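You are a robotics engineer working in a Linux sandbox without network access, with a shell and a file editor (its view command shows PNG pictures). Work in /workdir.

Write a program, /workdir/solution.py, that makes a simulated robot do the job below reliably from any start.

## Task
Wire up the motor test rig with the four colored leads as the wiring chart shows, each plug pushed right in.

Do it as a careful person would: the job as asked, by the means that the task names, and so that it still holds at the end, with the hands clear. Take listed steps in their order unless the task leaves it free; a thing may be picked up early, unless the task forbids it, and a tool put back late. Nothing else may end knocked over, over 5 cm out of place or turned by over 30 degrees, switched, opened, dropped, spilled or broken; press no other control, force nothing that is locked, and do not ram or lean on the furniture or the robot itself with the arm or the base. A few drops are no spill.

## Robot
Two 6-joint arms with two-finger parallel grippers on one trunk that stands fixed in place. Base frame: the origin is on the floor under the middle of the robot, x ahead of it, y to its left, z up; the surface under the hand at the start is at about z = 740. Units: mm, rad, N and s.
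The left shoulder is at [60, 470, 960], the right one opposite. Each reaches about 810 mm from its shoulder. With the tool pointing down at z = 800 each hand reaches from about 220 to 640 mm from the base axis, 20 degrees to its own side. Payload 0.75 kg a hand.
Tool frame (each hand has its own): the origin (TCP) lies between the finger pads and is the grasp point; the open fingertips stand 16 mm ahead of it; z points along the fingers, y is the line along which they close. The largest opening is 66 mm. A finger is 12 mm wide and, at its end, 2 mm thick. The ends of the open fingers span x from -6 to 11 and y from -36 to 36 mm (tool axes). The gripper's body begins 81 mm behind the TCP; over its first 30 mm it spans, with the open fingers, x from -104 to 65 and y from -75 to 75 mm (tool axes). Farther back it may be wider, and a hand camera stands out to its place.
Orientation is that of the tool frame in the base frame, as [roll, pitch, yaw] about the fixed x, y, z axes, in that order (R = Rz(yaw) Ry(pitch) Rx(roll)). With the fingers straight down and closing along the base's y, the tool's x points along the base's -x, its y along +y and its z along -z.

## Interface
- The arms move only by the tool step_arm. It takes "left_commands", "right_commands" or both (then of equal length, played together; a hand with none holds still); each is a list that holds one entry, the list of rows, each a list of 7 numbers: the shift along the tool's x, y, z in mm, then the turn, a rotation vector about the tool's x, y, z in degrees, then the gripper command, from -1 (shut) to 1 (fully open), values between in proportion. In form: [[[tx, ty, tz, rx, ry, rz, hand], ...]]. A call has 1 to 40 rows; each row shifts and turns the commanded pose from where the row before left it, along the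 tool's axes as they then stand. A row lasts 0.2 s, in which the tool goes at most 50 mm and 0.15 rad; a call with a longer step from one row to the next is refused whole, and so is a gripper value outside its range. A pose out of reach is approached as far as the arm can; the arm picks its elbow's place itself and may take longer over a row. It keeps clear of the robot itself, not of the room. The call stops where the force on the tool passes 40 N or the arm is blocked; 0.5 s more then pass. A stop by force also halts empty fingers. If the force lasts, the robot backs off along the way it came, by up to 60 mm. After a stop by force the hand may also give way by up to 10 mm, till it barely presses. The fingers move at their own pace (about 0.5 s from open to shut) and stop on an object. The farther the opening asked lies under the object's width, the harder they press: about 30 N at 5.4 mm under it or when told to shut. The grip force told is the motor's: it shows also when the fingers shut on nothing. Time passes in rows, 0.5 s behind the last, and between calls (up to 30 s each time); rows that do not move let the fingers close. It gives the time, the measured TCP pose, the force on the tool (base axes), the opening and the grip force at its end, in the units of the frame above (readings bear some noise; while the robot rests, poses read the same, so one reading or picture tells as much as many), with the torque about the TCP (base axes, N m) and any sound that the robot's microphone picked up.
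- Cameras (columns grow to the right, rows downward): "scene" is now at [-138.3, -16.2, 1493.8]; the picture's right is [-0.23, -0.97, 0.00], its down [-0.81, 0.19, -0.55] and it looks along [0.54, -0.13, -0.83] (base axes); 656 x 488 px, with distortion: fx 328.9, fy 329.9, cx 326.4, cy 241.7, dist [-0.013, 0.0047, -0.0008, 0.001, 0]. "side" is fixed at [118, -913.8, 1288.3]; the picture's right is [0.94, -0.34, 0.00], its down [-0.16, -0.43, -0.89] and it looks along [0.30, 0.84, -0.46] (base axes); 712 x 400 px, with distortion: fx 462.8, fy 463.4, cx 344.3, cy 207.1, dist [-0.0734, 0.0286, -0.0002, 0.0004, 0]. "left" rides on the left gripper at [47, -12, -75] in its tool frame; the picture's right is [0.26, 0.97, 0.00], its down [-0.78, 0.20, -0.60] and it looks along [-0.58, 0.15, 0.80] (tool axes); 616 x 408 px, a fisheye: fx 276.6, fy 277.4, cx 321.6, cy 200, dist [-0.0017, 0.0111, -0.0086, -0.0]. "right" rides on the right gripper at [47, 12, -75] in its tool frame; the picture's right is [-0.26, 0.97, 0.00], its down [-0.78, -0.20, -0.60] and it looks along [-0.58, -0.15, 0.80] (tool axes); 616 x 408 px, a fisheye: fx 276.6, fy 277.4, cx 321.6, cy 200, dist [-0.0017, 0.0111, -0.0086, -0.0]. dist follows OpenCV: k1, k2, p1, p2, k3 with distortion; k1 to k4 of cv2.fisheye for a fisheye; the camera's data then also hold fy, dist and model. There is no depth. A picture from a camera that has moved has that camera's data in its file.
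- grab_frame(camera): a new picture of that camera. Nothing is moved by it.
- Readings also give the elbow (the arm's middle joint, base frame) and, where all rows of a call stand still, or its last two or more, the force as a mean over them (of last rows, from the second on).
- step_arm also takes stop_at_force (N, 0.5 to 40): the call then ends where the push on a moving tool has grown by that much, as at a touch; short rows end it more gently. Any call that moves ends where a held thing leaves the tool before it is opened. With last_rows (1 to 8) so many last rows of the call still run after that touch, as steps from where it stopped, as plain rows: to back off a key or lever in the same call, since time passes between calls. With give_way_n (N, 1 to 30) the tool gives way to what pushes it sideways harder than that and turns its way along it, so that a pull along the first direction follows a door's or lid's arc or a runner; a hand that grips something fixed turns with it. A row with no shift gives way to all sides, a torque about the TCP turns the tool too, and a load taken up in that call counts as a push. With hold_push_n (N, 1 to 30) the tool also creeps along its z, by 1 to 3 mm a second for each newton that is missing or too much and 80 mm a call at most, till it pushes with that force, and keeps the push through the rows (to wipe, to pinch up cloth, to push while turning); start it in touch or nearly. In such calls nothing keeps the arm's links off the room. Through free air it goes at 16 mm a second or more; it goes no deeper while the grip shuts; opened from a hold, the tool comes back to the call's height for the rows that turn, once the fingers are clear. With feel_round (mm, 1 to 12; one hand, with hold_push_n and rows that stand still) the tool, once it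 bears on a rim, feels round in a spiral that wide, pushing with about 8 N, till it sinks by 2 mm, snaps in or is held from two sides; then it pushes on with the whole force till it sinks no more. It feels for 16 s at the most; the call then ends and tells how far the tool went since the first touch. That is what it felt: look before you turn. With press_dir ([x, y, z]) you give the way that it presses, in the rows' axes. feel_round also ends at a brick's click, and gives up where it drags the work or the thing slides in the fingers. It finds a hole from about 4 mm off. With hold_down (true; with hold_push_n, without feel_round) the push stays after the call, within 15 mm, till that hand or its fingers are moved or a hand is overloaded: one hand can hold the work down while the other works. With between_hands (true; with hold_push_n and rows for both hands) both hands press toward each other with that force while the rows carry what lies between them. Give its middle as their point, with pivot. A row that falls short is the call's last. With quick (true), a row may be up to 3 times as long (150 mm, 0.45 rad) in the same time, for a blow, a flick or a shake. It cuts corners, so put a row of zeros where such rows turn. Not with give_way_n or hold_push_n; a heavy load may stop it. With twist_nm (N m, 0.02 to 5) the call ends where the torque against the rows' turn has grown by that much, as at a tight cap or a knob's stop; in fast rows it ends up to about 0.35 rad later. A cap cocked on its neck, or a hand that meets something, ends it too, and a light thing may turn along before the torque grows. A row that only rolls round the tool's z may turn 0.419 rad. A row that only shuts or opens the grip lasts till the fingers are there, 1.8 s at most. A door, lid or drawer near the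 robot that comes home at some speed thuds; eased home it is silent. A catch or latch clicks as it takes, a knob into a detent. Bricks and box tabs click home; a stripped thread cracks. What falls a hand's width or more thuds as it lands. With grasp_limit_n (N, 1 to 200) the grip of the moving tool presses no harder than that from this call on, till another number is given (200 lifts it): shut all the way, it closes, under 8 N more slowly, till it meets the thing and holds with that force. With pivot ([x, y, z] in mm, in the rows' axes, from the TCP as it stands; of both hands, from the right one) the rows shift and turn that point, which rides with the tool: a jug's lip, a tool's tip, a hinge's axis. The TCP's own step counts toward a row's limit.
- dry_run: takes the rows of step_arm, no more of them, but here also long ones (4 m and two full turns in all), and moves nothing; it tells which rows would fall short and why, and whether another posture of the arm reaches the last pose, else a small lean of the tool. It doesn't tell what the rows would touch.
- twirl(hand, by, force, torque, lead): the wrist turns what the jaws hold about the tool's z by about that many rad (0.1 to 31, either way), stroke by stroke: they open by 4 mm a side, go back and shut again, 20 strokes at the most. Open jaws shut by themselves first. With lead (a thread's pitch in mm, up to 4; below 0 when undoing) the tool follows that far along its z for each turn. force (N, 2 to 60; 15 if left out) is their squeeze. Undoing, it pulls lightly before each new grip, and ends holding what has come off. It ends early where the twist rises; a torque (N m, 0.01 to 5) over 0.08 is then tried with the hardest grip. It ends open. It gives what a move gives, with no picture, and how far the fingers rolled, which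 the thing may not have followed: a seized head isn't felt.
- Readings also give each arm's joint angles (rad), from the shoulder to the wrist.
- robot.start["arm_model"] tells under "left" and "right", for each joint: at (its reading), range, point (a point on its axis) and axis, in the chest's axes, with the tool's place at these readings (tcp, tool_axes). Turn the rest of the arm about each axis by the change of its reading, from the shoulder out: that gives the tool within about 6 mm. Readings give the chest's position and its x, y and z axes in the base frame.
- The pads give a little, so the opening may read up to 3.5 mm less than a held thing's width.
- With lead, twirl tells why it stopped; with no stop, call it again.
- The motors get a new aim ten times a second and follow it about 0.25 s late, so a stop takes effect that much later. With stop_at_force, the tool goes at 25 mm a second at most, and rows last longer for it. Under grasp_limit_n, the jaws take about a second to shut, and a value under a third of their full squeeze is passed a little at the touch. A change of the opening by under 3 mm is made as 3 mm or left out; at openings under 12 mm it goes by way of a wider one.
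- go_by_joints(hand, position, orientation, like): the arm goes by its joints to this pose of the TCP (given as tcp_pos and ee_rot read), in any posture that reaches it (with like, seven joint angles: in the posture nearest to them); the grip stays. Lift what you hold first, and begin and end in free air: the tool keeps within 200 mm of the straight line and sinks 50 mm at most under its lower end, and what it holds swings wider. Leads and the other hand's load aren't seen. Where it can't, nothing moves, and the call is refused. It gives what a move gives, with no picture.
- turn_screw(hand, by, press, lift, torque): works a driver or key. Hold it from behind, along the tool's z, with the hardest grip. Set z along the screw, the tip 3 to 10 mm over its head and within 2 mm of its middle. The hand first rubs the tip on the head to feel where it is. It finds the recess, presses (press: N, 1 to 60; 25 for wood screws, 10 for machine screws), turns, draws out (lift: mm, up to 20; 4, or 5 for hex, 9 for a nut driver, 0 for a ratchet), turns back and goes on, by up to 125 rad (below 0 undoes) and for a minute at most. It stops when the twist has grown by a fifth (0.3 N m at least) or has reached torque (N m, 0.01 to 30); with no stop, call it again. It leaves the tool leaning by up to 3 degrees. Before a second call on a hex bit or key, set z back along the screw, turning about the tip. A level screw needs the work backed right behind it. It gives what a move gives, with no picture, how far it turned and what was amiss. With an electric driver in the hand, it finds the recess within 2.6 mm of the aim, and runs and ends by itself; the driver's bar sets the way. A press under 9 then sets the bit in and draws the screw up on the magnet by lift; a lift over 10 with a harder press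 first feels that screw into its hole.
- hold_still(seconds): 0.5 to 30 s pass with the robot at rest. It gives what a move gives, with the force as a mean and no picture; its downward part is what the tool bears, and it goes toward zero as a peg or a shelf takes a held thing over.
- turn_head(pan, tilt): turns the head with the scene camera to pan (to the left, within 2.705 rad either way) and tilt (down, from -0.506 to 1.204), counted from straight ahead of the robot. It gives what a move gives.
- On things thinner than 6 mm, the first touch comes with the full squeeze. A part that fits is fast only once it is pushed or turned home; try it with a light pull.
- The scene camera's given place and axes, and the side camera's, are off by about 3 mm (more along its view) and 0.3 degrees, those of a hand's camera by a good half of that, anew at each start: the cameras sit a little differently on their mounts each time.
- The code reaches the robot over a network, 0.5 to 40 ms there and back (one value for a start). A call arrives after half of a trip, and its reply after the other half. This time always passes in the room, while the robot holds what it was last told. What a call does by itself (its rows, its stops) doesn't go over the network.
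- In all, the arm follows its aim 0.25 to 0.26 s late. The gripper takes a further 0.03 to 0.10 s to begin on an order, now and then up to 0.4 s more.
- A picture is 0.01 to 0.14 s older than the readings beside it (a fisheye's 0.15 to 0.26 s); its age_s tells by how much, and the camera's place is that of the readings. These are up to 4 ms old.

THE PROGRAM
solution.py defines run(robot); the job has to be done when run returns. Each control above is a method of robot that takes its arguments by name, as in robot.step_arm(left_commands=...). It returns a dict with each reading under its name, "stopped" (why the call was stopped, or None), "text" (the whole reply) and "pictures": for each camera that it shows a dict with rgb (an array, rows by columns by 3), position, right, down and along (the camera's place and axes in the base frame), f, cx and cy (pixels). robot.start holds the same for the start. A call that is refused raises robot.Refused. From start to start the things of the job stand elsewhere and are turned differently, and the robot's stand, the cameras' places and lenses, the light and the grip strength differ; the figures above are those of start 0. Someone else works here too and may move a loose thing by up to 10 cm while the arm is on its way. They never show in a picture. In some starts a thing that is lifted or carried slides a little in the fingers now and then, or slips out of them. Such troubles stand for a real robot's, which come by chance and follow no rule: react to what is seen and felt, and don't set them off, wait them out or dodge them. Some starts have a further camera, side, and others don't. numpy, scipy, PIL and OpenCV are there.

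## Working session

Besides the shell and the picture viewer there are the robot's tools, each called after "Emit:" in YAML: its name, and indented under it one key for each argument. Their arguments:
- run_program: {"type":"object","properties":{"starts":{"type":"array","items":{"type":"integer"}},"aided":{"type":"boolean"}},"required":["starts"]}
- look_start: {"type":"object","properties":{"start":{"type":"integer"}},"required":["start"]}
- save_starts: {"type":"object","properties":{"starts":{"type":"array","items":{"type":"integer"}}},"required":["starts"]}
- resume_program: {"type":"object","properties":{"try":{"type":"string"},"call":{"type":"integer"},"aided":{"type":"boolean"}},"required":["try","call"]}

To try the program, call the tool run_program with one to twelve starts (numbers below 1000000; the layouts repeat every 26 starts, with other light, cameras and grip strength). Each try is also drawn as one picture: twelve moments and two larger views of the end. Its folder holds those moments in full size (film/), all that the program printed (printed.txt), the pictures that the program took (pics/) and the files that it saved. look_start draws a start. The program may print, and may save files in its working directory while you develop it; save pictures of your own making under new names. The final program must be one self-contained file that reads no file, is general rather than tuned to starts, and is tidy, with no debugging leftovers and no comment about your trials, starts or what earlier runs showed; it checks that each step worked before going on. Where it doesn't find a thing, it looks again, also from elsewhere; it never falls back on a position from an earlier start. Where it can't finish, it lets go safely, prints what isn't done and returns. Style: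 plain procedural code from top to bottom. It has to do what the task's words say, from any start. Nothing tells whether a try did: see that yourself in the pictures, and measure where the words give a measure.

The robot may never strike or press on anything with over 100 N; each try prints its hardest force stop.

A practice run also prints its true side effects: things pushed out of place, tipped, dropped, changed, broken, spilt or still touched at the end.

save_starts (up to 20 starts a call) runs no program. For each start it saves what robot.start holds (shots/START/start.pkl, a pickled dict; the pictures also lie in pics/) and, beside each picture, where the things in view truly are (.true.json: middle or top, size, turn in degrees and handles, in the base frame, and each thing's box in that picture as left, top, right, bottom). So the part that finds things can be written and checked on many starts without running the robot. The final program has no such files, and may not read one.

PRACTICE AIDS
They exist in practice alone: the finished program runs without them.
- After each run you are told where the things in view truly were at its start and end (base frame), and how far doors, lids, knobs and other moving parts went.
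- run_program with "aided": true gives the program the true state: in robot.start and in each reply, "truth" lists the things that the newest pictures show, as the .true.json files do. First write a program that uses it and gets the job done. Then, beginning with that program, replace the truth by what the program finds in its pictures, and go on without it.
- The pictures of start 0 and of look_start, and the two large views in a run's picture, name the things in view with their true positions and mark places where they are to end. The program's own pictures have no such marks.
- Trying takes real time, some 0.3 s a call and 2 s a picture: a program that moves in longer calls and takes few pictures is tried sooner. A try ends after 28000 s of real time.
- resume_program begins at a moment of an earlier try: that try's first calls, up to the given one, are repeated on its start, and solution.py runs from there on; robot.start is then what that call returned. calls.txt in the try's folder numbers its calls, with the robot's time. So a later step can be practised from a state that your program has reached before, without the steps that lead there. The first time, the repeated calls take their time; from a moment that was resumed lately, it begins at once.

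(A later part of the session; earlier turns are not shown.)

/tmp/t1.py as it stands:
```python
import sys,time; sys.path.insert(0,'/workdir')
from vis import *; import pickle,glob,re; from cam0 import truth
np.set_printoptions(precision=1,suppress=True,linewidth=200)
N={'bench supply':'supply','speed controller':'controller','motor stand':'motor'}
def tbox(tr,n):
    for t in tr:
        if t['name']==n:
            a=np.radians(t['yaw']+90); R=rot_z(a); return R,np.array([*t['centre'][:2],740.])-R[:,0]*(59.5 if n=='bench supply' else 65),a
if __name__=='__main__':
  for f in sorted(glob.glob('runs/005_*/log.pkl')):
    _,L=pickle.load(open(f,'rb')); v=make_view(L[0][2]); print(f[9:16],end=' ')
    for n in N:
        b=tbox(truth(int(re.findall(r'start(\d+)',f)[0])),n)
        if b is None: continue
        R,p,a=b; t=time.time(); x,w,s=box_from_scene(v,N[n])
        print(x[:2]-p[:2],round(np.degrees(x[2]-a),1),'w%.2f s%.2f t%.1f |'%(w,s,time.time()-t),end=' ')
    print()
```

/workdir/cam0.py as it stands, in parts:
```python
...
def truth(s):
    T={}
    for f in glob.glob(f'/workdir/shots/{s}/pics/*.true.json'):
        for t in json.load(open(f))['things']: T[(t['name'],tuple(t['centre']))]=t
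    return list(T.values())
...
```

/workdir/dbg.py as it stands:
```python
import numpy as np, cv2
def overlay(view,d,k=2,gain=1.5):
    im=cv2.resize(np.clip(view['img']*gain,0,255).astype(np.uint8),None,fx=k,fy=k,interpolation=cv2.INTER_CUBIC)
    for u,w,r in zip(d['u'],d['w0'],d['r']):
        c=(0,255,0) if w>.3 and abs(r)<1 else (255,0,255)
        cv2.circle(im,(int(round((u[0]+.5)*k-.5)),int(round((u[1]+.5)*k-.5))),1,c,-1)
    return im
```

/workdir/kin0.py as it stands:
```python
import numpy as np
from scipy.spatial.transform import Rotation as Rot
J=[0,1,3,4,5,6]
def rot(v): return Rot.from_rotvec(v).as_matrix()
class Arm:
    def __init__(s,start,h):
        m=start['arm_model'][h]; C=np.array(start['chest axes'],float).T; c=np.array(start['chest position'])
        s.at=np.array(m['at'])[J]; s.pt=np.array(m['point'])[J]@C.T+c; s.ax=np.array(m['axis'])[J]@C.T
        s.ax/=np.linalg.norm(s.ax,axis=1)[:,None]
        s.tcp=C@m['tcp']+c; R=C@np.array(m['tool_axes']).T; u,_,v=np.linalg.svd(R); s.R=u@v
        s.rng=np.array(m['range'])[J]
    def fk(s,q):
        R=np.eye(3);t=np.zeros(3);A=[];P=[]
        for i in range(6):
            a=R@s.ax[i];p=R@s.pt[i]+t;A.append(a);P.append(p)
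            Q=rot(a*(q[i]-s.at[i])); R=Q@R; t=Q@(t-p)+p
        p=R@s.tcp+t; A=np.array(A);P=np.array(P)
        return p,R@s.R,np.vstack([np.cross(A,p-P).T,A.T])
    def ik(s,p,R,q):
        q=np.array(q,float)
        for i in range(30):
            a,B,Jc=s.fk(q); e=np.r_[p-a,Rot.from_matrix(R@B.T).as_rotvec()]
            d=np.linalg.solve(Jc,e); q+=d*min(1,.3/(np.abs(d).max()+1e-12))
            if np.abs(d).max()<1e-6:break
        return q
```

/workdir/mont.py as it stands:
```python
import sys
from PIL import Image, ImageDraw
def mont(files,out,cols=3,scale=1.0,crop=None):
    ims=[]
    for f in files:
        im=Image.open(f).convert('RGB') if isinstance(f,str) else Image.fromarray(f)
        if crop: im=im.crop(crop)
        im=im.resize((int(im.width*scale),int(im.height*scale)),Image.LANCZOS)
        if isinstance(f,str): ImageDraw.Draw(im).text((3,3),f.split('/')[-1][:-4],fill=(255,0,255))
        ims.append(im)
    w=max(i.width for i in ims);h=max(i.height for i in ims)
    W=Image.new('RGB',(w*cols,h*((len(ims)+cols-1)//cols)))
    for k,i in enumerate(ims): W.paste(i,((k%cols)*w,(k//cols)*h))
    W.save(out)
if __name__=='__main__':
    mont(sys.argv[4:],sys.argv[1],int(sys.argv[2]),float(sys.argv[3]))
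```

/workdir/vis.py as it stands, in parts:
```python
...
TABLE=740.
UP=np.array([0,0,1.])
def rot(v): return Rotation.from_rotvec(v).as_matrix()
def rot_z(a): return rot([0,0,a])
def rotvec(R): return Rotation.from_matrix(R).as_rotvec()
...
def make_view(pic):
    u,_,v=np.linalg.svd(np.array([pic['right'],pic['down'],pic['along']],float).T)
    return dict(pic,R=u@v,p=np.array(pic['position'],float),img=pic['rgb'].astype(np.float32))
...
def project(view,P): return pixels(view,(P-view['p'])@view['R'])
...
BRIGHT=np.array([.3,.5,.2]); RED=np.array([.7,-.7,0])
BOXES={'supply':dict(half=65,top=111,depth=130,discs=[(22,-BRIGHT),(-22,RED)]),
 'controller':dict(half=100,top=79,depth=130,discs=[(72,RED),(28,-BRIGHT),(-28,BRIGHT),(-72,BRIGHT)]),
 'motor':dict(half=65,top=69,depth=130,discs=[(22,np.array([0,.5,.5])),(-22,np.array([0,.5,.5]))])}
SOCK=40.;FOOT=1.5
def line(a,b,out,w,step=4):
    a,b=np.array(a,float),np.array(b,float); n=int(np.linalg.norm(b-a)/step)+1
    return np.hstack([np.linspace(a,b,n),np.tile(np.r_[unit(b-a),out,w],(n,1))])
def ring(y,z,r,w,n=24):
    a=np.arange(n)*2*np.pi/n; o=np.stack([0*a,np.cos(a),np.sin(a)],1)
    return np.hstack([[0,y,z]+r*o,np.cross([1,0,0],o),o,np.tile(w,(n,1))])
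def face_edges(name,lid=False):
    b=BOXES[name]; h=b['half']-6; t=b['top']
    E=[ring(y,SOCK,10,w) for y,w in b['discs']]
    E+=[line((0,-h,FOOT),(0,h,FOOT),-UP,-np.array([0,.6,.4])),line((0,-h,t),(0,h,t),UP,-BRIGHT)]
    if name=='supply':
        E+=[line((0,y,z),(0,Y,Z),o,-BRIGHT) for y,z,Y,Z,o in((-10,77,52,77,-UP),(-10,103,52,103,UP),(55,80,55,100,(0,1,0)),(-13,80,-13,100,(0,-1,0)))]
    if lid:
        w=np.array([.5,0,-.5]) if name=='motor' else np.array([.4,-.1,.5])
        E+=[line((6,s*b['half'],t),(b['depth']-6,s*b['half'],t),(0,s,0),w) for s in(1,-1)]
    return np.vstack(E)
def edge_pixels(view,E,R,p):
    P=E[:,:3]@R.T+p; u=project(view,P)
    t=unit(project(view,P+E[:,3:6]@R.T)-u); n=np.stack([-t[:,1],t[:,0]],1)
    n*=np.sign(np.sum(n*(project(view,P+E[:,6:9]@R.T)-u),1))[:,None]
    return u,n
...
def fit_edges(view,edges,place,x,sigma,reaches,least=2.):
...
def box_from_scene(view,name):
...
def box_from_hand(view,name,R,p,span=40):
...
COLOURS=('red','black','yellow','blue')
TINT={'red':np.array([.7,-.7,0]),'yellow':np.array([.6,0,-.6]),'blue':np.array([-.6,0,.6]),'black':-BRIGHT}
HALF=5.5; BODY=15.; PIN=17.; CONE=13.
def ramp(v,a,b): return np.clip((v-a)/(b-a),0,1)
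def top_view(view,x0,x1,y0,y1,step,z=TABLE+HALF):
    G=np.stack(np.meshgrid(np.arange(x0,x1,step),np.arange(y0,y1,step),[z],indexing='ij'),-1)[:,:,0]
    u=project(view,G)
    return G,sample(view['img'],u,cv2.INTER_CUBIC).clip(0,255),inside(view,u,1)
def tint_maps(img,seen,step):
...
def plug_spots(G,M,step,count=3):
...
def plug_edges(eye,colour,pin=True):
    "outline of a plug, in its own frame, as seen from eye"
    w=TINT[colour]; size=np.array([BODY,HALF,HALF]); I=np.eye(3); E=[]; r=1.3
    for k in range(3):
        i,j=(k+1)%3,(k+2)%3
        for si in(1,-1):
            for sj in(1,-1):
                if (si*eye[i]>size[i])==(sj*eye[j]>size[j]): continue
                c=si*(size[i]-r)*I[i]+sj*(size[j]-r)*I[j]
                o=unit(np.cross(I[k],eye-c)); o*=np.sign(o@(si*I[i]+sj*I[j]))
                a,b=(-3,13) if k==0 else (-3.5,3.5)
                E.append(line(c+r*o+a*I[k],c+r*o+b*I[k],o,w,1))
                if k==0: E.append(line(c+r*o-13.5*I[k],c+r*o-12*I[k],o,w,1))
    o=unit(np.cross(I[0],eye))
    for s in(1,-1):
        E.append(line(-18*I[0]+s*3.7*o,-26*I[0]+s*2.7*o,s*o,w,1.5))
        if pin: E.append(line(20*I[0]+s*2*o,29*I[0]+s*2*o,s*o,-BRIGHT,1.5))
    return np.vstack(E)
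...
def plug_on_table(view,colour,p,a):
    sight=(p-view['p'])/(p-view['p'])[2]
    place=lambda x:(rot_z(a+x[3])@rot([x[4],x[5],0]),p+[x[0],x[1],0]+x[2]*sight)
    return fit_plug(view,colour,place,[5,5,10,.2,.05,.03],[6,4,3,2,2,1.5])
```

View /workdir/v/a.png

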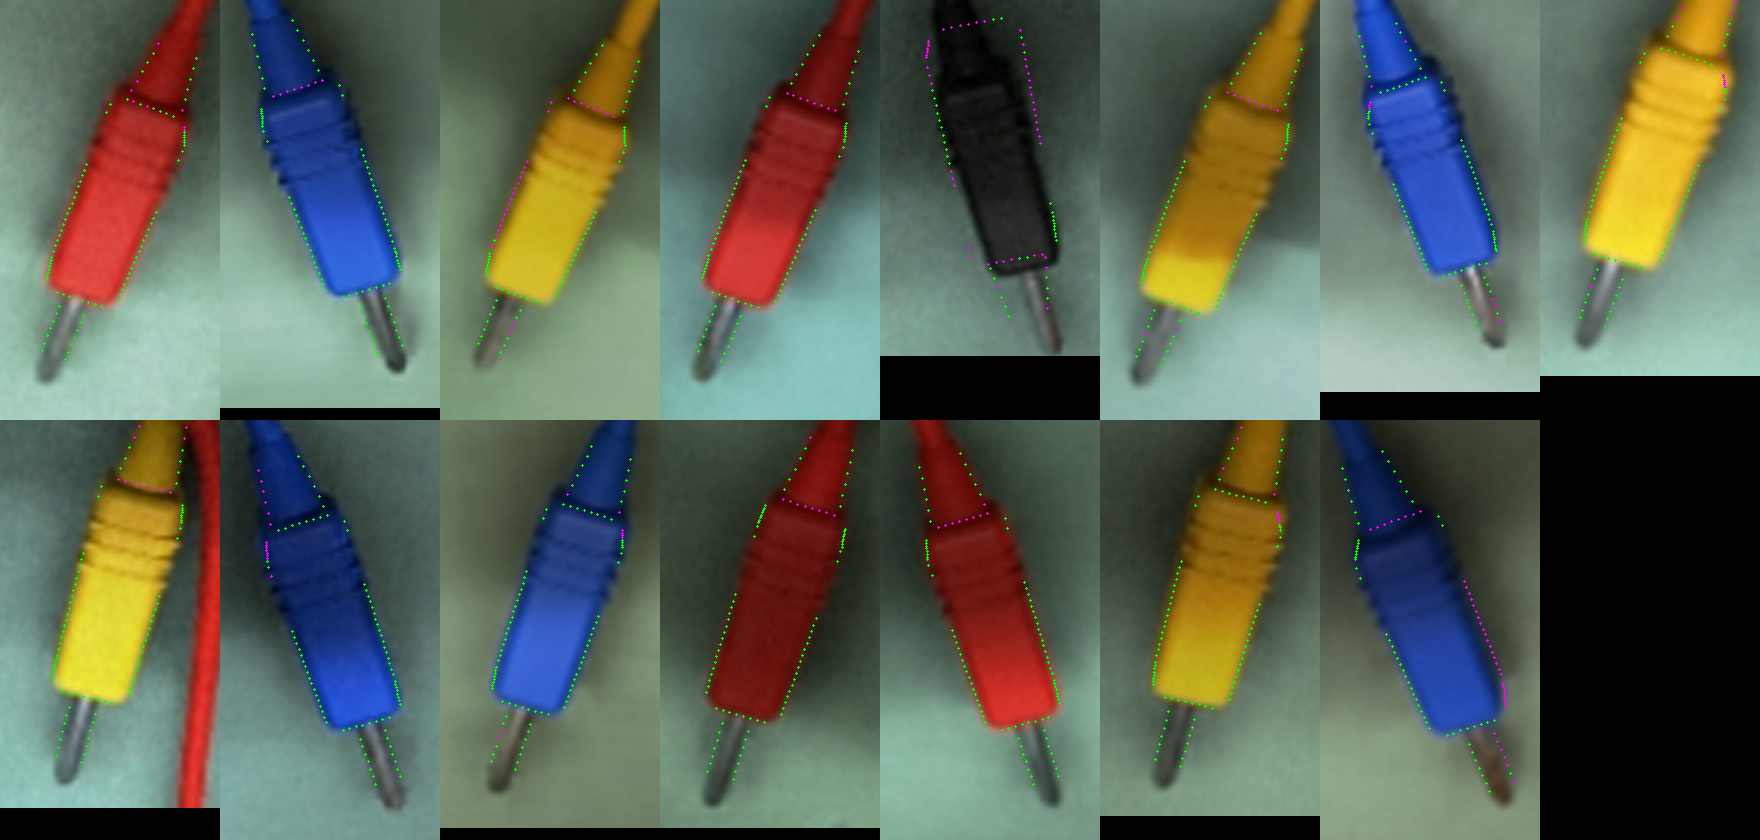

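```bash
cd /workdir; sed -i 's/^HALF=5.5; BODY=15.; PIN=17.; CONE=13./HALF=5.; BODY=14.; PIN=17.; CONE=13./; s/a,b=(-3,13) if k==0/a,b=(-2,12) if k==0/; s/c+r\*o-13.5\*I\[k\],c+r\*o-12\*I\[k\]/c+r*o-12.5*I[k],c+r*o-11.5*I[k]/; s/-18\*I\[0\]+s\*3.7\*o,-26\*I\[0\]+s\*2.7\*o/-17*I[0]+s*3.4*o,-24*I[0]+s*2.5*o/; s/20\*I\[0\]+s\*2\*o,29\*I\[0\]+s\*2\*o/18*I[0]+s*1.8*o,26*I[0]+s*1.8*o/' vis.py
cat > mot.py <<'E'
import numpy as np, pickle
from vis import *
from kin0 import Arm,J
np.set_printoptions(precision=1,suppress=True,linewidth=160)
class S: pass
def tool(head,tilt,roll=0):
    return rot_z(head)@rot([roll,0,0])@rot([0,-tilt,0])@np.diag([-1.,1,-1])
def pose(h):
    return np.array(S.r[h+'_tcp_pos'],float), Rotation.from_euler('xyz',S.r[h+'_ee_rot']).as_matrix()
def init(robot):
    S.robot=robot; S.r=robot.start; S.log=[]
    if 'arm_model' in robot.start: st=robot.start
    else: st=pickle.load(open('/workdir/shots/0/start.pkl','rb'))
    S.A={h:Arm(st,h) for h in('left','right')}
    S.cmd={h:pose(h) for h in S.A}; S.g={h:1. if S.r[h+'_opening']>20 else -1 for h in S.A}
    S.band={h:np.array([[-3,-28,-10,-4,-4,-4],[3,12,5,4,4,4]])*1e-3 for h in S.A}
def joints(h): return S.A[h].ik(*pose(h),np.array(S.r[h+'_joint angles'])[J])
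def go(h,p,R,g=None,step=35,turn=.12,hold=0,**kw):
    if g is not None: S.g[h]=g
    p0,R0=S.cmd[h]; p=np.array(p,float); rv=rotvec(R0.T@R)
    n=int(max(1,np.ceil(np.linalg.norm(p-p0)/step),np.ceil(np.linalg.norm(rv)/turn)))
    rows=[[*map(float,(R0@rot(rv*i/n)).T@(p-p0)/n),*map(float,np.degrees(rv/n)),float(S.g[h])] for i in range(n)]+[[0,0,0,0,0,0,float(S.g[h])]]*hold
    S.r=S.robot.step_arm(**{h+'_commands':[rows]},**kw); S.cmd[h]=(p,R)
    if S.r['stopped']:
        d=p-p0; f=np.clip((pose(h)[0]-p0)@d/(d@d+1e-9),0,1); S.cmd[h]=(p0+f*d,R0@rot(rv*f)); print('  stopped:',S.r['stopped'])
    return S.r
def settle(h,p,R,tol=1.,tries=5,**kw):
    A=S.A[h]; band=S.band[h]; errs=[]
    for i in range(tries):
        q=joints(h); qt=A.ik(p,R,q); e=qt-q
        if np.linalg.norm(pose(h)[0]-p)<tol and np.linalg.norm(rotvec(pose(h)[1].T@R))<.02: break
        lag=np.clip(A.ik(*S.cmd[h],q)-q,band[0],band[1])
        qc=qt+np.where(e>.0015,band[1],np.where(e<-.0015,band[0],(lag+band.mean(0))/2))
        go(h,*A.fk(qc)[:2],**kw)
        q2=joints(h); side=(e>0).astype(int)
        for j in range(6):
            if abs(e[j])>.0015: band[side[j],j]+=(.7 if j in(1,2) else .3)*np.clip(qc[j]-q2[j]-band[side[j],j],-.012,.012)
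        errs.append(np.linalg.norm(pose(h)[0]-p))
    print('  settle',np.array(errs),pose(h)[0]-p)
def look(c,tag=''):
    pic=S.robot.grab_frame(camera=c)['pictures'][c]
    S.log.append((c,tag,pic,{k:v for k,v in S.r.items() if k not in('pictures','truth','text')}))
    return make_view(pic)
def save(): pickle.dump(S.log,open('log.pkl','wb'))
def survey():
    for h,y in(('left',420),('right',-420)): go(h,[300,y,1000],tool(0,.26),step=45)
    S.r=S.robot.turn_head(pan=0,tilt=.85)
    v=look('scene','survey'); B={}
    G,img,seen=top_view(v,230,540,-440,440,2.)
    for n in BOXES:
        x,_,_=box_from_scene(v,n); B[n]=(rot_z(x[2]),np.array([x[0],x[1],TABLE]),x[2])
        d=(G-B[n][1])@B[n][0]; seen&=~((d[...,0]>-6)&(abs(d[...,1])<BOXES[n]['half']+10))
    M=tint_maps(img,seen,2.)
    return B,{c:sorted([(p,a) for s,p,a in plug_spots(G,M[c],2.,2)],key=lambda t:t[0][1]) for c in COLOURS}
def pick(h,col,p,a,tilt=.35,back=4):
    go(h,p+[0,0,130],tool(a,tilt),g=.1)
    for z in(70,35):
        settle(h,p+[0,0,z],tool(a,tilt),2,2)
        v=look(h,col+' plug')
        G,img,seen=top_view(v,p[0]-60,p[0]+60,p[1]-60,p[1]+60,1.,p[2])
        s,q,a=plug_spots(G,tint_maps(img,seen,1.)[col],1.,1)[0]
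        R,p,w,d=plug_on_table(v,col,q,a); a=np.arctan2(R[1,0],R[0,0]); print('plug',p,np.degrees(a),w)
    R=tool(a,tilt); t=p-back*rot_z(a)[:,0]-11*R[:,2]
    settle(h,t+[0,0,12],R,1,3)
    c=S.cmd[h]; go(h,c[0]-[0,0,22],c[1],step=6); print('down',pose(h)[0]-t,S.r[h+'_contact_force'])
    look(h,col+' down')
    go(h,*S.cmd[h],g=-1,hold=3); print('grip',S.r[h+'_opening'],S.r[h+'_gripper_force'],pose(h)[0]-t)
    look(h,col+' gripped')
    go(h,t+[0,0,80],R); print('lift',S.r[h+'_opening']); look(h,col+' held')
E
cat > solution.py <<'E'
import sys; sys.path.insert(0,'/workdir')
from mot import *
def run(robot):
    init(robot); B,P=survey(); h='right'
    pick(h,'blue',*P['blue'][0])
    R,p,a=B['motor']; s=p+R@[0,22,40]
    for dz in(60,45,30,10):
        settle(h,s-R[:,0]*60+[0,0,dz],tool(a,.35),1,4); look(h,'motor')
    go('left',[380,30,830],tool(-1.0,.6),g=1); look('left','obs')
    look('side'); save()
E
```

```text
(no output)
```

Emit:
run_program:
  starts: [0]

```text
start 0: the program ran to its end; ended at 31 s after 31 calls; force stops 0; side effects: rig blue lead b is still touched; picture: runs/006_start0/film.png
truly, at the start (base frame, mm): red lead middle [295.0, -43.0, 744.0]; red plug middle [400.0, 11.0, 745.0], turned -85.0 degrees; red plug middle [407.0, -79.0, 745.0], turned -85.0 degrees; black lead middle [343.0, -412.0, 743.0]; black plug middle [441.0, -349.0, 745.0], turned -80.0 degrees; black plug middle [458.0, -437.0, 745.0], turned -80.0 degrees; yellow lead middle [312.0, 26.0, 743.0]; yellow plug middle [426.0, 53.0, 745.0], turned -99.0 degrees; yellow plug middle [412.0, -36.0, 745.0], turned -99.0 degrees; blue lead middle [359.0, -179.0, 743.0]; blue plug middle [459.0, -117.0, 745.0], turned -81.0 degrees; blue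 plug middle [473.0, -206.0, 745.0], turned -81.0 degrees; bench supply middle [590.0, 99.0, 796.0], turned -89.0 degrees; speed controller middle [584.0, -95.0, 789.0], turned -90.0 degrees; motor stand middle [630.0, -294.0, 806.0], turned -84.0 degrees; distance sensor middle [468.0, 375.0, 763.0], turned -90.0 degrees
truly, at the end (base frame, mm): red lead middle [295.0, -43.0, 744.0]; red plug middle [400.0, 11.0, 745.0], turned -85.0 degrees; red plug middle [407.0, -79.0, 745.0], turned -85.0 degrees; black lead middle [343.0, -412.0, 743.0]; black plug middle [441.0, -349.0, 745.0], turned -80.0 degrees; black plug middle [458.0, -437.0, 745.0], turned -80.0 degrees; yellow lead middle [312.0, 26.0, 743.0]; yellow plug middle [426.0, 53.0, 745.0], turned -99.0 degrees; yellow plug middle [412.0, -36.0, 745.0], turned -99.0 degrees; blue lead middle [388.0, -236.0, 752.0]; blue plug middle [462.0, -117.0, 745.0], turned -53.0 degrees; blue plug middle [506.0, -277.0, 778.0], turned -83.0 degrees; motor stand middle [630.0, -294.0, 806.0], turned -84.0 degrees; speed controller middle [584.0, -95.0, 789.0], turned -90.0 degrees; bench supply middle [590.0, 99.0, 796.0], turned -89.0 degrees; distance sensor middle [468.0, 375.0, 763.0], turned -90.0 degrees
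  settle [1.1] [1.1 0.1 0.2]
plug [ 470.3 -211.3  733.2] 9.883599534008747 0.8977272727272727
  settle [1.7] [-0.6 -1.4 -0.8]
plug [ 473.6 -215.9  735. ] 9.570365556035021 0.6363636363636364
  settle [1.1 1.1 1. ] [ 0.8 -0.3  0.6]
down [ 3.2  2.6 12.4] [-17.6, -10.6, 30.2]
grip 9.9 30.2 [ 2.9  8.5 12.2]
lift 9.9
  settle [1.  0.7] [-0.4 -0.4 -0.4]
  settle [0.6] [-0.5 -0.2  0. ]
  settle [1.5 0.4] [ 0.3  0.1 -0.2]
  settle [0.7] [-0.5 -0.3  0.3]
```

```bash
cd /workdir; python3 -c "
import pickle
from mont import mont
L=pickle.load(open('runs/006_start0/log.pkl','rb'))
print([l[1] for l in L])
I=[l[2]['rgb'] for l in L[1:]]
mont([i[:330,130:490] for i in I[1:10]]+[I[10][30:360,130:490]],'v/a.png',5,1.1)
"
```

```text
['survey', 'blue plug', 'blue plug', 'blue down', 'blue gripped', 'blue held', 'motor', 'motor', 'motor', 'motor', 'obs', '']
```

View /workdir/v/a.png

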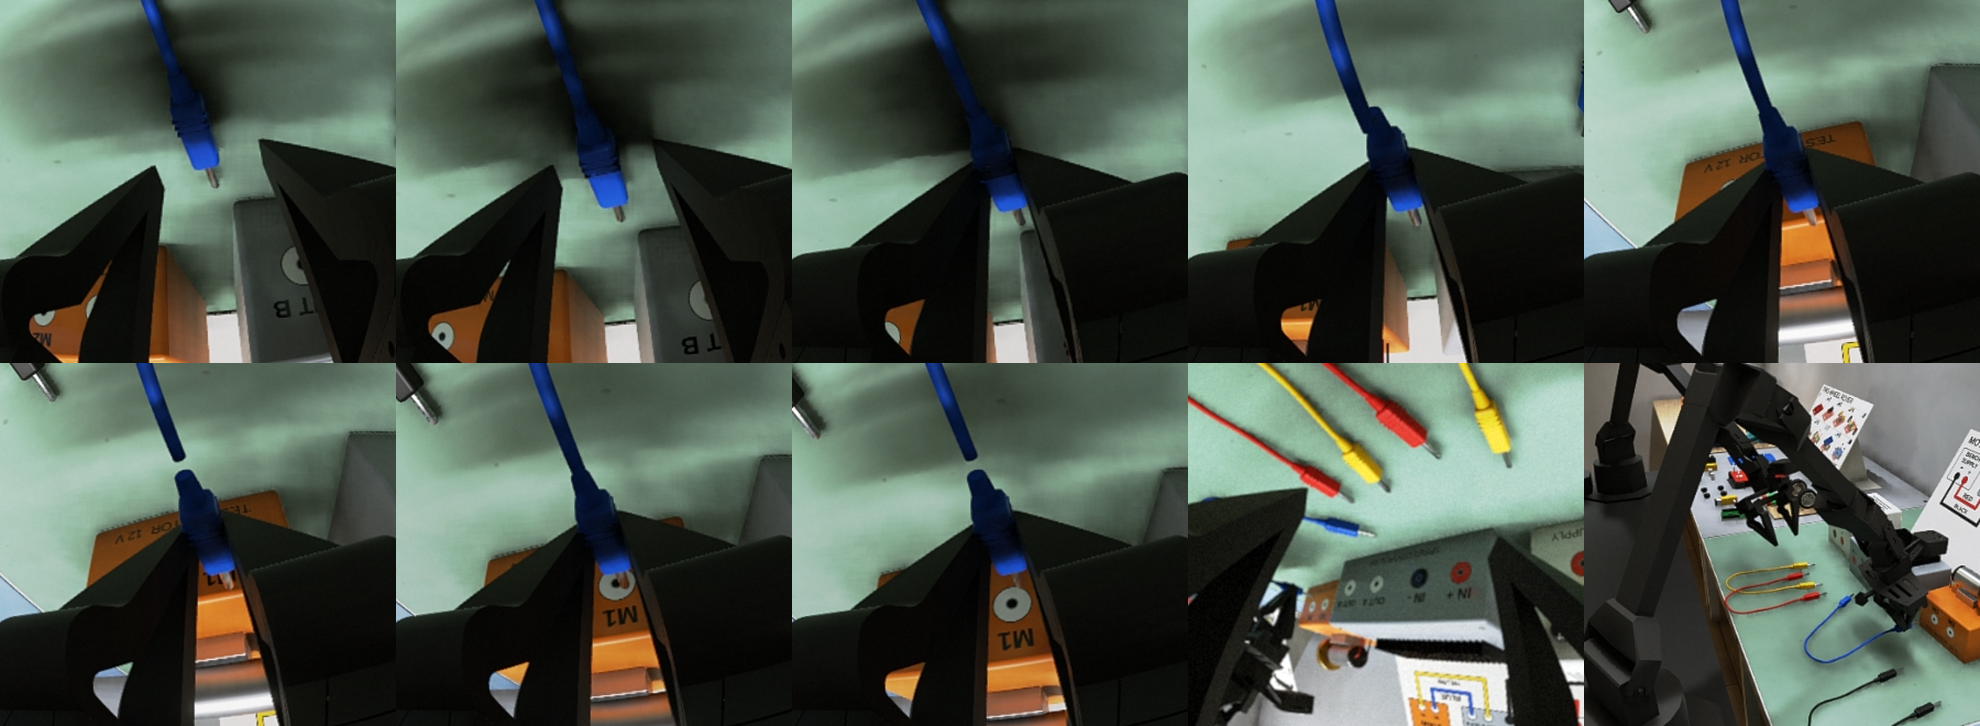

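```bash
cd /workdir
cat > solution.py <<'E'
import sys; sys.path.insert(0,'/workdir')
from mot import *
def run(robot):
    init(robot); B,P=survey()
    rng=np.random.default_rng(int(B['motor'][1][0]*100))
    def ok(h,p,R): return np.linalg.norm(np.array(p)-200*R[:,2]-[60,470 if h=='left' else -470,960])<590
    for h,sg in(('left',1),('right',-1)):
        for n,(R,o,a) in B.items():
            for back,z,u,t in((110,130,0,.35),(120,70,10,.5),(70,100,rng.choice([d[0] for d in BOXES[n]['discs']]),.35),(65,60,rng.choice([d[0] for d in BOXES[n]['discs']]),.4)):
                p=o+R@[-back,u,z]
                for roll in(0,-.35*sg):
                    Q=tool(a,t,roll)
                    if ok(h,p,Q):
                        go(h,p,Q); look(h,n); break
        go(h,[300,420*sg,1000],tool(0,.26))
    save()
E
```

```text
(no output)
```

Emit:
run_program:
  starts: [2,7,13,19]

```text
start 2: the program ran to its end; ended at 40 s after 38 calls; force stops 0; side effects: none; picture: runs/007_start2/film.png
truly, at the start (base frame, mm): red lead middle [267.0, 127.0, 743.0]; red plug middle [383.0, 112.0, 745.0], turned -120.0 degrees; red plug middle [338.0, 34.0, 745.0], turned -120.0 degrees; black lead middle [359.0, -348.0, 743.0]; black plug middle [429.0, -253.0, 745.0], turned -59.0 degrees; black plug middle [476.0, -331.0, 745.0], turned -59.0 degrees; yellow lead middle [304.0, 310.0, 743.0]; yellow plug middle [420.0, 297.0, 745.0], turned -119.0 degrees; yellow plug middle [377.0, 218.0, 745.0], turned -119.0 degrees; blue lead middle [314.0, -152.0, 743.0]; blue plug middle [401.0, -73.0, 745.0], turned -70.0 degrees; blue plug middle [431.0, -157.0, 745.0], turned -70.0 degrees; speed controller middle [532.0, -7.0, 789.0], turned -91.0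 degrees; bench supply middle [569.0, 204.0, 796.0], turned -67.0 degrees; motor stand middle [568.0, -216.0, 806.0], turned -103.0 degrees; distance sensor middle [418.0, 475.0, 763.0], turned -90.0 degrees
truly, at the end (base frame, mm): red lead middle [267.0, 127.0, 743.0]; red plug middle [383.0, 112.0, 745.0], turned -120.0 degrees; red plug middle [338.0, 34.0, 745.0], turned -120.0 degrees; black lead middle [359.0, -348.0, 743.0]; black plug middle [429.0, -253.0, 745.0], turned -59.0 degrees; black plug middle [476.0, -331.0, 745.0], turned -59.0 degrees; yellow lead middle [304.0, 310.0, 743.0]; yellow plug middle [420.0, 297.0, 745.0], turned -119.0 degrees; yellow plug middle [377.0, 218.0, 745.0], turned -119.0 degrees; blue lead middle [314.0, -152.0, 743.0]; blue plug middle [401.0, -73.0, 745.0], turned -70.0 degrees; blue plug middle [431.0, -157.0, 745.0], turned -70.0 degrees; distance sensor middle [418.0, 475.0, 763.0], turned -90.0 degrees; rover controller middle [289.0, 503.0, 749.0], turned -98.0 degrees; lithium cell middle [424.0, 532.0, 755.0], turned -90.0 degrees; rover wheel middle [498.0, 478.0, 775.0], turned -180.0 degrees
truly, parts that move: motor pinion turns from 0 (shut) to 360 (open) degrees: 0 at the start, 0 to 0 on the way, 0 at the end

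start 7: the program ran to its end; ended at 40 s after 38 calls; force stops 1, the hardest at 40 N; side effects: none; picture: runs/007_start7/film.png
truly, at the start (base frame, mm): red lead middle [325.0, -36.0, 743.0]; red plug middle [409.0, 46.0, 745.0], turned -68.0 degrees; red plug middle [442.0, -38.0, 745.0], turned -68.0 degrees; black lead middle [359.0, -257.0, 744.0]; black plug middle [474.0, -284.0, 745.0], turned -125.0 degrees; black plug middle [421.0, -357.0, 745.0], turned -126.0 degrees; yellow lead middle [361.0, 251.0, 743.0]; yellow plug middle [478.0, 266.0, 745.0], turned -105.0 degrees; yellow plug middle [455.0, 179.0, 745.0], turned -105.0 degrees; blue lead middle [367.0, -181.0, 743.0]; blue plug middle [479.0, -144.0, 745.0], turned -94.0 degrees; blue plug middle [470.0, -233.0, 746.0], turned -95.0 degrees; bench supply middle [597.0, 157.0, 796.0], turned -89.0 degrees; speed controller middle [606.0, -52.0, 789.0], turned -98.0 degrees; distance sensor middle [468.0, 425.0, 763.0], turned -90.0 degrees; rover controller middle [339.0, 453.0, 749.0], turned -98.0 degrees
truly, at the end (base frame, mm): red lead middle [325.0, -36.0, 743.0]; red plug middle [409.0, 46.0, 745.0], turned -68.0 degrees; red plug middle [442.0, -38.0, 745.0], turned -68.0 degrees; black lead middle [359.0, -257.0, 744.0]; black plug middle [474.0, -284.0, 745.0], turned -125.0 degrees; black plug middle [421.0, -357.0, 745.0], turned -126.0 degrees; yellow lead middle [361.0, 251.0, 743.0]; yellow plug middle [478.0, 266.0, 745.0], turned -105.0 degrees; yellow plug middle [455.0, 179.0, 745.0], turned -105.0 degrees; blue lead middle [367.0, -181.0, 743.0]; blue plug middle [479.0, -144.0, 745.0], turned -94.0 degrees; blue plug middle [470.0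, -233.0, 746.0], turned -95.0 degrees; rover controller middle [339.0, 453.0, 749.0], turned -98.0 degrees; gear motor middle [338.0, 548.0, 751.0], turned -175.0 degrees; distance sensor middle [468.0, 425.0, 763.0], turned -90.0 degrees; lithium cell middle [474.0, 482.0, 755.0], turned -90.0 degrees
  stopped: stopped in row 2 (right hand): the force on the tool passed its limit at 40 N (the readings are from after the stop); the commanded pose is now the measured one

start 13: the program ran to its end; ended at 42 s after 38 calls; force stops 0; side effects: none; picture: runs/007_start13/film.png
truly, at the start (base frame, mm): red lead middle [242.0, -18.0, 744.0]; red plug middle [329.0, 53.0, 745.0], turned -70.0 degrees; red plug middle [359.0, -12.0, 745.0], turned -67.0 degrees; black lead middle [262.0, -164.0, 743.0]; black plug middle [370.0, -119.0, 745.0], turned -90.0 degrees; black plug middle [370.0, -209.0, 745.0], turned -90.0 degrees; yellow lead middle [293.0, 205.0, 743.0]; yellow plug middle [403.0, 247.0, 745.0], turned -92.0 degrees; yellow plug middle [400.0, 157.0, 745.0], turned -92.0 degrees; blue lead middle [278.0, -24.0, 743.0]; blue plug middle [394.0, 8.0, 745.0], turned -97.0 degrees; blue plug middle [376.0, -85.0, 745.0], turned -96.0 degrees; bench supply middle [526.0, 162.0, 796.0], turned -85.0 degrees; speed controller middle [536.0, -42.0, 789.0], turned -83.0 degrees; motor stand middle [548.0, -251.0, 806.0], turned -108.0 degrees; distance sensor middle [418.0, 425.0, 763.0], turned -90.0 degrees
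truly, at the end (base frame, mm): red lead middle [242.0, -18.0, 744.0]; red plug middle [329.0, 53.0, 745.0], turned -70.0 degrees; red plug middle [359.0, -12.0, 745.0], turned -67.0 degrees; black lead middle [262.0, -164.0, 743.0]; black plug middle [370.0, -119.0, 745.0], turned -90.0 degrees; black plug middle [370.0, -209.0, 745.0], turned -90.0 degrees; yellow lead middle [293.0, 205.0, 743.0]; yellow plug middle [403.0, 247.0, 745.0], turned -92.0 degrees; yellow plug middle [400.0, 157.0, 745.0], turned -92.0 degrees; blue lead middle [278.0, -24.0, 743.0]; blue plug middle [394.0, 8.0, 745.0], turned -97.0 degrees; blue plug middle [376.0, -85.0, 745.0], turned -96.0 degrees; rover controller middle [289.0, 453.0, 749.0], turned -98.0 degrees; distance sensor middle [418.0, 425.0, 763.0], turned -90.0 degrees; lithium cell middle [424.0, 482.0, 755.0], turned -90.0 degrees; gear motor middle [288.0, 548.0, 751.0], turned -175.0 degrees
truly, parts that move: motor pinion turns from 0 (shut) to 360 (open) degrees: 0 at the start, 0 to 0 on the way, 0 at the end

start 19: the program ran to its end; ended at 43 s after 38 calls; force stops 0; side effects: none; picture: runs/007_start19/film.png
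truly, at the start (base frame, mm): red lead middle [341.0, 180.0, 743.0]; red plug middle [446.0, 232.0, 745.0], turned -86.0 degrees; red plug middle [452.0, 143.0, 745.0], turned -86.0 degrees; black lead middle [264.0, -73.0, 743.0]; black plug middle [350.0, 6.0, 745.0], turned -69.0 degrees; black plug middle [381.0, -77.0, 746.0], turned -71.0 degrees; yellow lead middle [360.0, 333.0, 743.0]; yellow plug middle [475.0, 359.0, 745.0], turned -100.0 degrees; yellow plug middle [459.0, 270.0, 745.0], turned -100.0 degrees; blue lead middle [374.0, -116.0, 743.0]; blue plug middle [429.0, -12.0, 745.0], turned -51.0 degrees; blue plug middle [486.0, -82.0, 745.0], turned -51.0 degrees; bench supply middle [611.0, 304.0, 796.0], turned -100.0 degrees; speed controller middle [599.0, 102.0, 789.0], turned -90.0 degrees; distance sensor middle [468.0, 575.0, 763.0], turned -90.0 degrees; motor stand middle [614.0, -114.0, 806.0], turned -94.0 degrees
truly, at the end (base frame, mm): red lead middle [341.0, 180.0, 743.0]; red plug middle [446.0, 232.0, 745.0], turned -86.0 degrees; red plug middle [452.0, 143.0, 745.0], turned -86.0 degrees; black lead middle [264.0, -73.0, 743.0]; black plug middle [350.0, 6.0, 745.0], turned -69.0 degrees; black plug middle [381.0, -77.0, 746.0], turned -71.0 degrees; yellow lead middle [360.0, 333.0, 743.0]; yellow plug middle [475.0, 359.0, 745.0], turned -100.0 degrees; yellow plug middle [459.0, 270.0, 745.0], turned -100.0 degrees; blue lead middle [374.0, -116.0, 743.0]; blue plug middle [429.0, -12.0, 745.0], turned -51.0 degrees; blue plug middle [486.0, -82.0, 745.0], turned -51.0 degrees; red thumb nut middle [484.0, -508.0, 837.0], turned -90.0 degrees; motor pinion middle [484.0, -538.0, 781.0], turned to 0.0 degrees (shut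 0.0, open 360.0); rover controller middle [339.0, 603.0, 749.0], turned -98.0 degrees; bridge bar middle [484.0, -610.0, 826.0], turned -90.0 degrees
truly, parts that move: motor pinion turns from 0 (shut) to 360 (open) degrees: 0 at the start, 0 to 0 on the way, 0 at the end
```

```bash
cd /workdir; cat > /tmp/ba.py <<'E'
import sys,time; sys.path.insert(0,'/workdir'); sys.path.insert(0,'/tmp')
from t1 import *
import vis
from scipy.optimize import least_squares
np.set_printoptions(precision=2)
L=pickle.load(open('runs/007_start7/log.pkl','rb'))
for c,tag,pic,rd in L[1:]:
    if c=='right': print(tag,rd['right_tcp_pos'],rd['right_joint angles'],rd['right_contact_force'],rd['t'],str(rd['stopped'])[:20])
D=[]
for s in(2,7,13,19):
    L=pickle.load(open(f'runs/007_start{s}/log.pkl','rb')); sv=make_view(L[0][2]); B={}
    for n in BOXES:
        x,_,_=box_from_scene(sv,n); B[n]=(rot_z(x[2]),np.array([x[0],x[1],740]))
    for n in N:
        b=tbox(truth(s),n)
        if b: B[N[n]]=b[:2]
    for c,tag,pic,rd in L[1:]:
        v=make_view(pic); Q,q,w,sc,d=box_from_hand(v,tag,*B[tag]); D.append((s,c,tag,v,B[tag],Q,q,w,sc,rd))
pickle.dump(D,open('/tmp/D.pkl','wb'))
print(np.array([[d[7],d[8]] for d in D]).T)
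E
python3 /tmp/ba.py
```

```text
controller [434.4, -25.8, 872.4] [0.974, 0.789, 0.0, 1.012, -0.328, 1.197, 1.21] [-5.6, -8.7, -0.5] 30.0 None
controller [428.6, -10.7, 818.5] [1.044, 0.866, 0.0, 1.098, -0.532, 1.033, 1.435] [1.5, 1.3, 2.0] 31.0 None
controller [465.4, -61.7, 816.4] [0.89, 0.852, 0.0, 1.086, -0.337, 1.086, 1.159] [-0.5, -0.8, -4.4] 32.0 None
controller [464.9, -101.8, 783.0] [0.853, 0.787, 0.0, 1.347, -0.428, 0.866, 1.246] [6.2, 8.3, -3.3] 33.0 None
motor [467.6, -174.8, 855.6] [0.757, 0.593, 0.0, 1.431, -0.38, 1.082, 1.499] [6.3, 5.5, -2.1] 34.4 None
motor [467.7, -160.8, 818.3] [0.829, 0.675, 0.0, 1.466, -0.583, 0.991, 1.745] [1.2, 1.2, 1.3] 35.4 None
motor [487.8, -215.9, 826.1] [0.667, 0.609, 0.0, 1.515, -0.405, 0.965, 1.464] [7.3, 6.2, -2.4] 36.3 None
motor [512.7, -190.6, 813.9] [0.689, 0.73, 0.0, 1.344, -0.443, 1.007, 1.506] [-4.1, -1.9, 7.6] 37.7 stopped in row 2 (ri
[[0.78 0.81 0.78 0.73 0.62 0.58 0.4  0.47 0.52 0.53 0.38 0.3  0.72 0.8  0.66 0.59 0.83 0.71 0.76 0.7  0.51 0.52 0.5  0.4  0.55 0.55 0.38 0.32 0.79 0.81 0.66 0.7  0.76 0.79 0.78 0.78 0.7  0.54 0.49
  0.81 0.24 0.51 0.22 0.26 0.73 0.76 0.61 0.51 0.76 0.76 0.68 0.66 0.6  0.52 0.53 0.23 0.77 0.58 0.46 0.46 0.76 0.81 0.7  0.7 ]
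 [0.97 0.97 0.85 0.93 0.76 0.77 0.54 0.64 0.64 0.67 0.66 0.42 0.96 0.97 0.95 0.84 0.89 0.91 0.72 0.74 0.59 0.6  0.5  0.48 0.82 0.89 0.62 0.52 0.99 0.98 0.93 0.96 0.96 0.93 0.92 0.81 0.86 0.55 0.59
  0.89 0.51 0.54 0.47 0.44 0.92 0.91 0.77 0.64 0.97 0.93 0.95 0.92 0.79 0.74 0.69 0.45 0.96 0.91 0.72 0.73 1.   1.   0.99 0.97]]
```

```bash
cd /workdir; cat > /tmp/ba2.py <<'E'
import sys,time; sys.path.insert(0,'/workdir'); sys.path.insert(0,'/tmp')
from vis import *; import pickle
from scipy.optimize import least_squares
np.set_printoptions(precision=2,suppress=True,linewidth=200)
D=pickle.load(open('/tmp/D.pkl','rb'))
def model(name,t):
    b=BOXES[name]; h=b['half']-6; nd=len(b['discs'])
    E=[ring(y if abs(y)!=28 else np.sign(y)*t[-1],40,t[2+i],w) for i,(y,w) in enumerate(b['discs'])]
    E+=[line((0,-h,0),(0,h,0),-UP,-np.array([0,.6,.4])),line((0,-h,0),(0,h,0),UP,-BRIGHT)]
    E[-2][:,2]=t[0];E[-1][:,2]=t[1]
    if name=='supply':
        X=[line((0,y,z),(0,Y,Z),o,-BRIGHT) for y,z,Y,Z,o in((-10,77,52,77,-UP),(-10,103,52,103,UP),(55,80,55,100,(0,1,0)),(-13,80,-13,100,(0,-1,0)))]
        X[0][:,2]=t[4];X[1][:,2]=t[5];X[2][:,1]=t[6];X[3][:,1]=t[7];E+=X
    return np.vstack(E)
T0={'supply':[1.5,111,9.7,9.7,77,103,55,-13],'controller':[1.5,79,9.7,9.7,9.7,9.7,28],'motor':[1.5,69,9.7,9.7]}
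out={}
for name in BOXES:
    S=[d for d in D if d[2]==name and d[7]>.45]; t=np.array(T0[name],float); P=[(d[5],d[6]) for d in S]
    for it in range(4):
        G=[]
        for k,d in enumerate(S):
            E=model(name,t); R,q=P[k]; c=np.array([0,0,40.])
            place=lambda x:(rot(x[3:])@R,q+R@c-rot(x[3:])@R@c+x[:3])
            x,w,dd=fit_edges(d[3],lambda x:E,place,np.zeros(6),[15]*3+[.06]*3,[4,3,3]); P[k]=place(x)
            u,n=edge_pixels(d[3],E,*P[k]); G.append((u-dd['r'][:,None]*n,n,dd['w0']))
        def res(z):
            E=model(name,z[:len(t)]); o=[]
            for k,d in enumerate(S):
                x=z[len(t)+6*k:][:6]; R=rot(x[3:]/100)@P[k][0]; q=P[k][1]+x[:3]
                o.append(np.sum((project(d[3],E[:,:3]@R.T+q)-G[k][0])*G[k][1],1)*G[k][2])
            return np.concatenate(o)
        s=least_squares(res,np.r_[t,np.zeros(6*len(S))],loss='cauchy',f_scale=.4,max_nfev=15); t=s.x[:len(t)]
        P=[(rot(s.x[len(t)+6*k:][3:6]/100)@R,q+s.x[len(t)+6*k:][:3]) for k,(R,q) in enumerate(P)]
    print(name,len(S),t,np.median(abs(s.fun[s.fun!=0])))
    for d,(Q,q) in zip(S,P):
        R,p=d[4];v=d[3]; Rc=R@Q.T@v['R']; pc=R@Q.T@(v['p']-q)+p; tcp=np.array(d[9][d[1]+'_tcp_pos'])
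        out[(d[0],d[1],d[9]['t'])]=(name,np.degrees(rotvec(Rc@v['R'].T)),pc-v['p'],R@Q.T@(tcp-q)+p-tcp,tcp)
for k in sorted(out):
    if k[0] in(2,19):print(k,*out[k])
E
python3 /tmp/ba2.py
```

```text
supply 17 [ -0.54 108.83   9.89   9.43  76.14 101.53  54.15 -13.72] 0.10915321529357819
controller 20 [ 0.98 82.23  9.48  9.92  9.32  9.28 28.02] 0.155340784591701
motor 17 [ 2.57 70.61  9.45  9.4 ] 0.11575786244178649
(2, 'left', 15.2) supply [ 1.25 -3.13  0.03] [-1.99 -3.59 -2.21] [ 0.88 -2.39  1.97] [419.5 142.9 874.1]
(2, 'left', 16.1) supply [-0.46 -1.3   0.88] [ 6.45 -9.58 13.6 ] [ 6.78 -8.91 14.75] [409.1 144.4 818.4]
(2, 'left', 17.1) supply [ 1.56 -4.1  -0.04] [-11.29  -5.82  -9.  ] [-7.54 -4.45 -3.53] [462.8 136.7 842.1]
(2, 'left', 18.1) supply [ 0.87 -2.85  0.03] [  4.05 -16.24   5.03] [  6.53 -15.45   8.72] [449.7 178.3 789.5]
(2, 'left', 20.1) controller [ 0.42 -3.68  1.79] [ 2.59  1.16 -8.7 ] [ 5.51  3.78 -4.01] [364.9   2.9 872.8]
(2, 'left', 21.1) controller [-0.56 -1.62  0.47] [ 0.33 -8.81 10.76] [ 1.42 -8.58 12.85] [358.3   6.8 817.9]
(2, 'left', 23.2) controller [ 0.18 -2.92 -0.16] [-2.83 -6.4   2.3 ] [-0.3  -6.45  6.1 ] [412.9  68.8 809. ]
(2, 'right', 29.4) controller [ 1.37  2.64 -4.25] [ 3.94 -5.38  7.14] [ 0.09 -9.01  3.64] [364.9  -4.  875.2]
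(2, 'right', 30.3) controller [ 1.92  4.01 -4.6 ] [ 7.92 -1.06 14.55] [ 3.27 -5.43  8.79] [356.   11.3 822.4]
(2, 'right', 34.7) motor [ 2.37  0.63 -3.79] [ 2.09  4.29 -1.87] [-0.47  2.49 -3.77] [ 402.6 -171.6  862.7]
(2, 'right', 35.7) motor [ 2.29  0.74 -4.67] [ 2.27 -3.    6.46] [-0.94 -6.96  4.26] [ 400.1 -161.   819. ]
(2, 'right', 36.7) motor [ 1.7  -0.47 -3.33] [-4.94 -4.51 -4.36] [-6.21 -6.63 -4.71] [ 446.1 -160.3  843.4]
(2, 'right', 37.6) motor [ 2.37  0.68 -4.31] [3.98 1.39 4.78] [ 1.07 -1.37  2.75] [ 442.9 -202.   801.9]
(19, 'left', 14.6) supply [-0.86  0.06  3.37] [-7.17 -1.18  6.37] [-7.32  2.11  6.27] [430.1 338.8 872.5]
(19, 'left', 15.7) supply [-1.62  0.25  3.99] [-2.11 -3.74  4.81] [-2.37  0.51  4.44] [430.9 347.  817.9]
(19, 'left', 16.9) supply [-0.84 -0.77  2.8 ] [-6.46  1.3  -1.18] [-5.79  3.96 -0.25] [470.3 311.8 843.8]
(19, 'left', 17.8) supply [-0.8   0.16  3.05] [-4.05 -8.62  6.51] [-4.19 -5.42  6.31] [485.7 348.9 807.8]
(19, 'left', 20.0) controller [-0.64  1.4   2.76] [3.45 2.12 4.51] [1.4  4.82 2.67] [416.5 110.2 873.6]
(19, 'left', 21.0) controller [-1.6   2.71  3.31] [ 2.14 -4.66 16.58] [-0.82 -1.54 12.6 ] [411.5 116.5 818.6]
(19, 'left', 22.2) controller [-1.27 -0.51  1.67] [-7.69  6.06  1.83] [-7.6   6.88  2.15] [456.   35.  842.4]
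(19, 'left', 25.9) motor [-0.7  -1.79  3.07] [-9.35  1.99 -4.5 ] [-7.63  5.59 -2.02] [426.4 -83.5 811. ]
(19, 'right', 33.7) controller [0.69 0.04 1.76] [-9.44 -1.06 17.66] [-9.57  1.89 17.66] [408.7 115.2 813.9]
(19, 'right', 34.6) controller [ 0.42 -2.56  1.83] [-20.75  14.41   0.19] [-18.41  17.09   3.4 ] [453.6  73.2 811.4]
(19, 'right', 35.6) controller [ 0.49 -0.2   1.39] [-7.88  5.78 12.05] [-7.85  8.01 12.35] [466.1  80.6 809.9]
(19, 'right', 37.5) motor [ 0.87 -2.76  2.2 ] [-8.22  9.5  -0.65] [-4.95 13.03  2.48] [433.5 -95.7 856.8]
(19, 'right', 38.5) motor [ 0.87 -1.35  2.19] [-9.37  5.23 11.43] [-7.7   8.85 13.01] [427.4 -83.7 821.1]
(19, 'right', 39.5) motor [ 0.04 -4.21  3.19] [-19.6   13.7   -6.14] [-14.79  17.73  -0.88] [ 469.2 -121.2  833.6]
(19, 'right', 40.5) motor [ 0.6  -2.35  2.42] [-9.65  6.29  6.91] [-6.9   9.93  9.77] [ 479.7 -118.8  811. ]
```

```bash
cd /workdir; python3 - <<'E'
s=open('vis.py').read()
a=s.index("BOXES={"); b=s.index("def line(")
s=s[:a]+'''WHITE=np.array([0,.5,.5])
BOXES={'supply':dict(half=65,foot=1.0,top=110.3,depth=130,discs=[(22,9.9,-BRIGHT),(-22,9.45,RED)]),
 'controller':dict(half=100,foot=2.5,top=83.7,depth=130,discs=[(72,9.45,RED),(28,9.9,-BRIGHT),(-28,9.3,BRIGHT),(-72,9.3,BRIGHT)]),
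 'motor':dict(half=65,foot=4.1,top=72.1,depth=130,discs=[(22,9.4,WHITE),(-22,9.4,WHITE)])}
SOCK=41.5
'''+s[b:]
s=s.replace("ring(y,SOCK,10,w) for y,w in","ring(y,SOCK,r,w) for y,r,w in").replace("line((0,-h,FOOT),(0,h,FOOT)","line((0,-h,b['foot']),(0,h,b['foot'])")
s=s.replace("((-10,77,52,77,-UP),(-10,103,52,103,UP),(55,80,55,100,(0,1,0)),(-13,80,-13,100,(0,-1,0)))","((-10,77.6,51,77.6,-UP),(-10,103,51,103,UP),(54.15,81,54.15,100,(0,1,0)),(-13.7,81,-13.7,100,(0,-1,0)))")
open('vis.py','w').write(s)
E
cat > solution.py <<'E'
import sys; sys.path.insert(0,'/workdir')
from mot import *
def run(robot):
    init(robot); B,P=survey(); h='right'; A=S.A[h]
    R,o,a=B['motor']; go(h,o+R@[-100,0,85],tool(a,.35))
    for j in range(6):
        d=[6,9,9,15,15,15][j]*1e-3
        for s in [1]*5+[-1]*10+[1]*5:
            qc=A.ik(*S.cmd[h],joints(h)); qc[j]+=s*d
            go(h,*A.fk(qc)[:2]); look(h,'motor')
    save()
E
```

```text
(no output)
```

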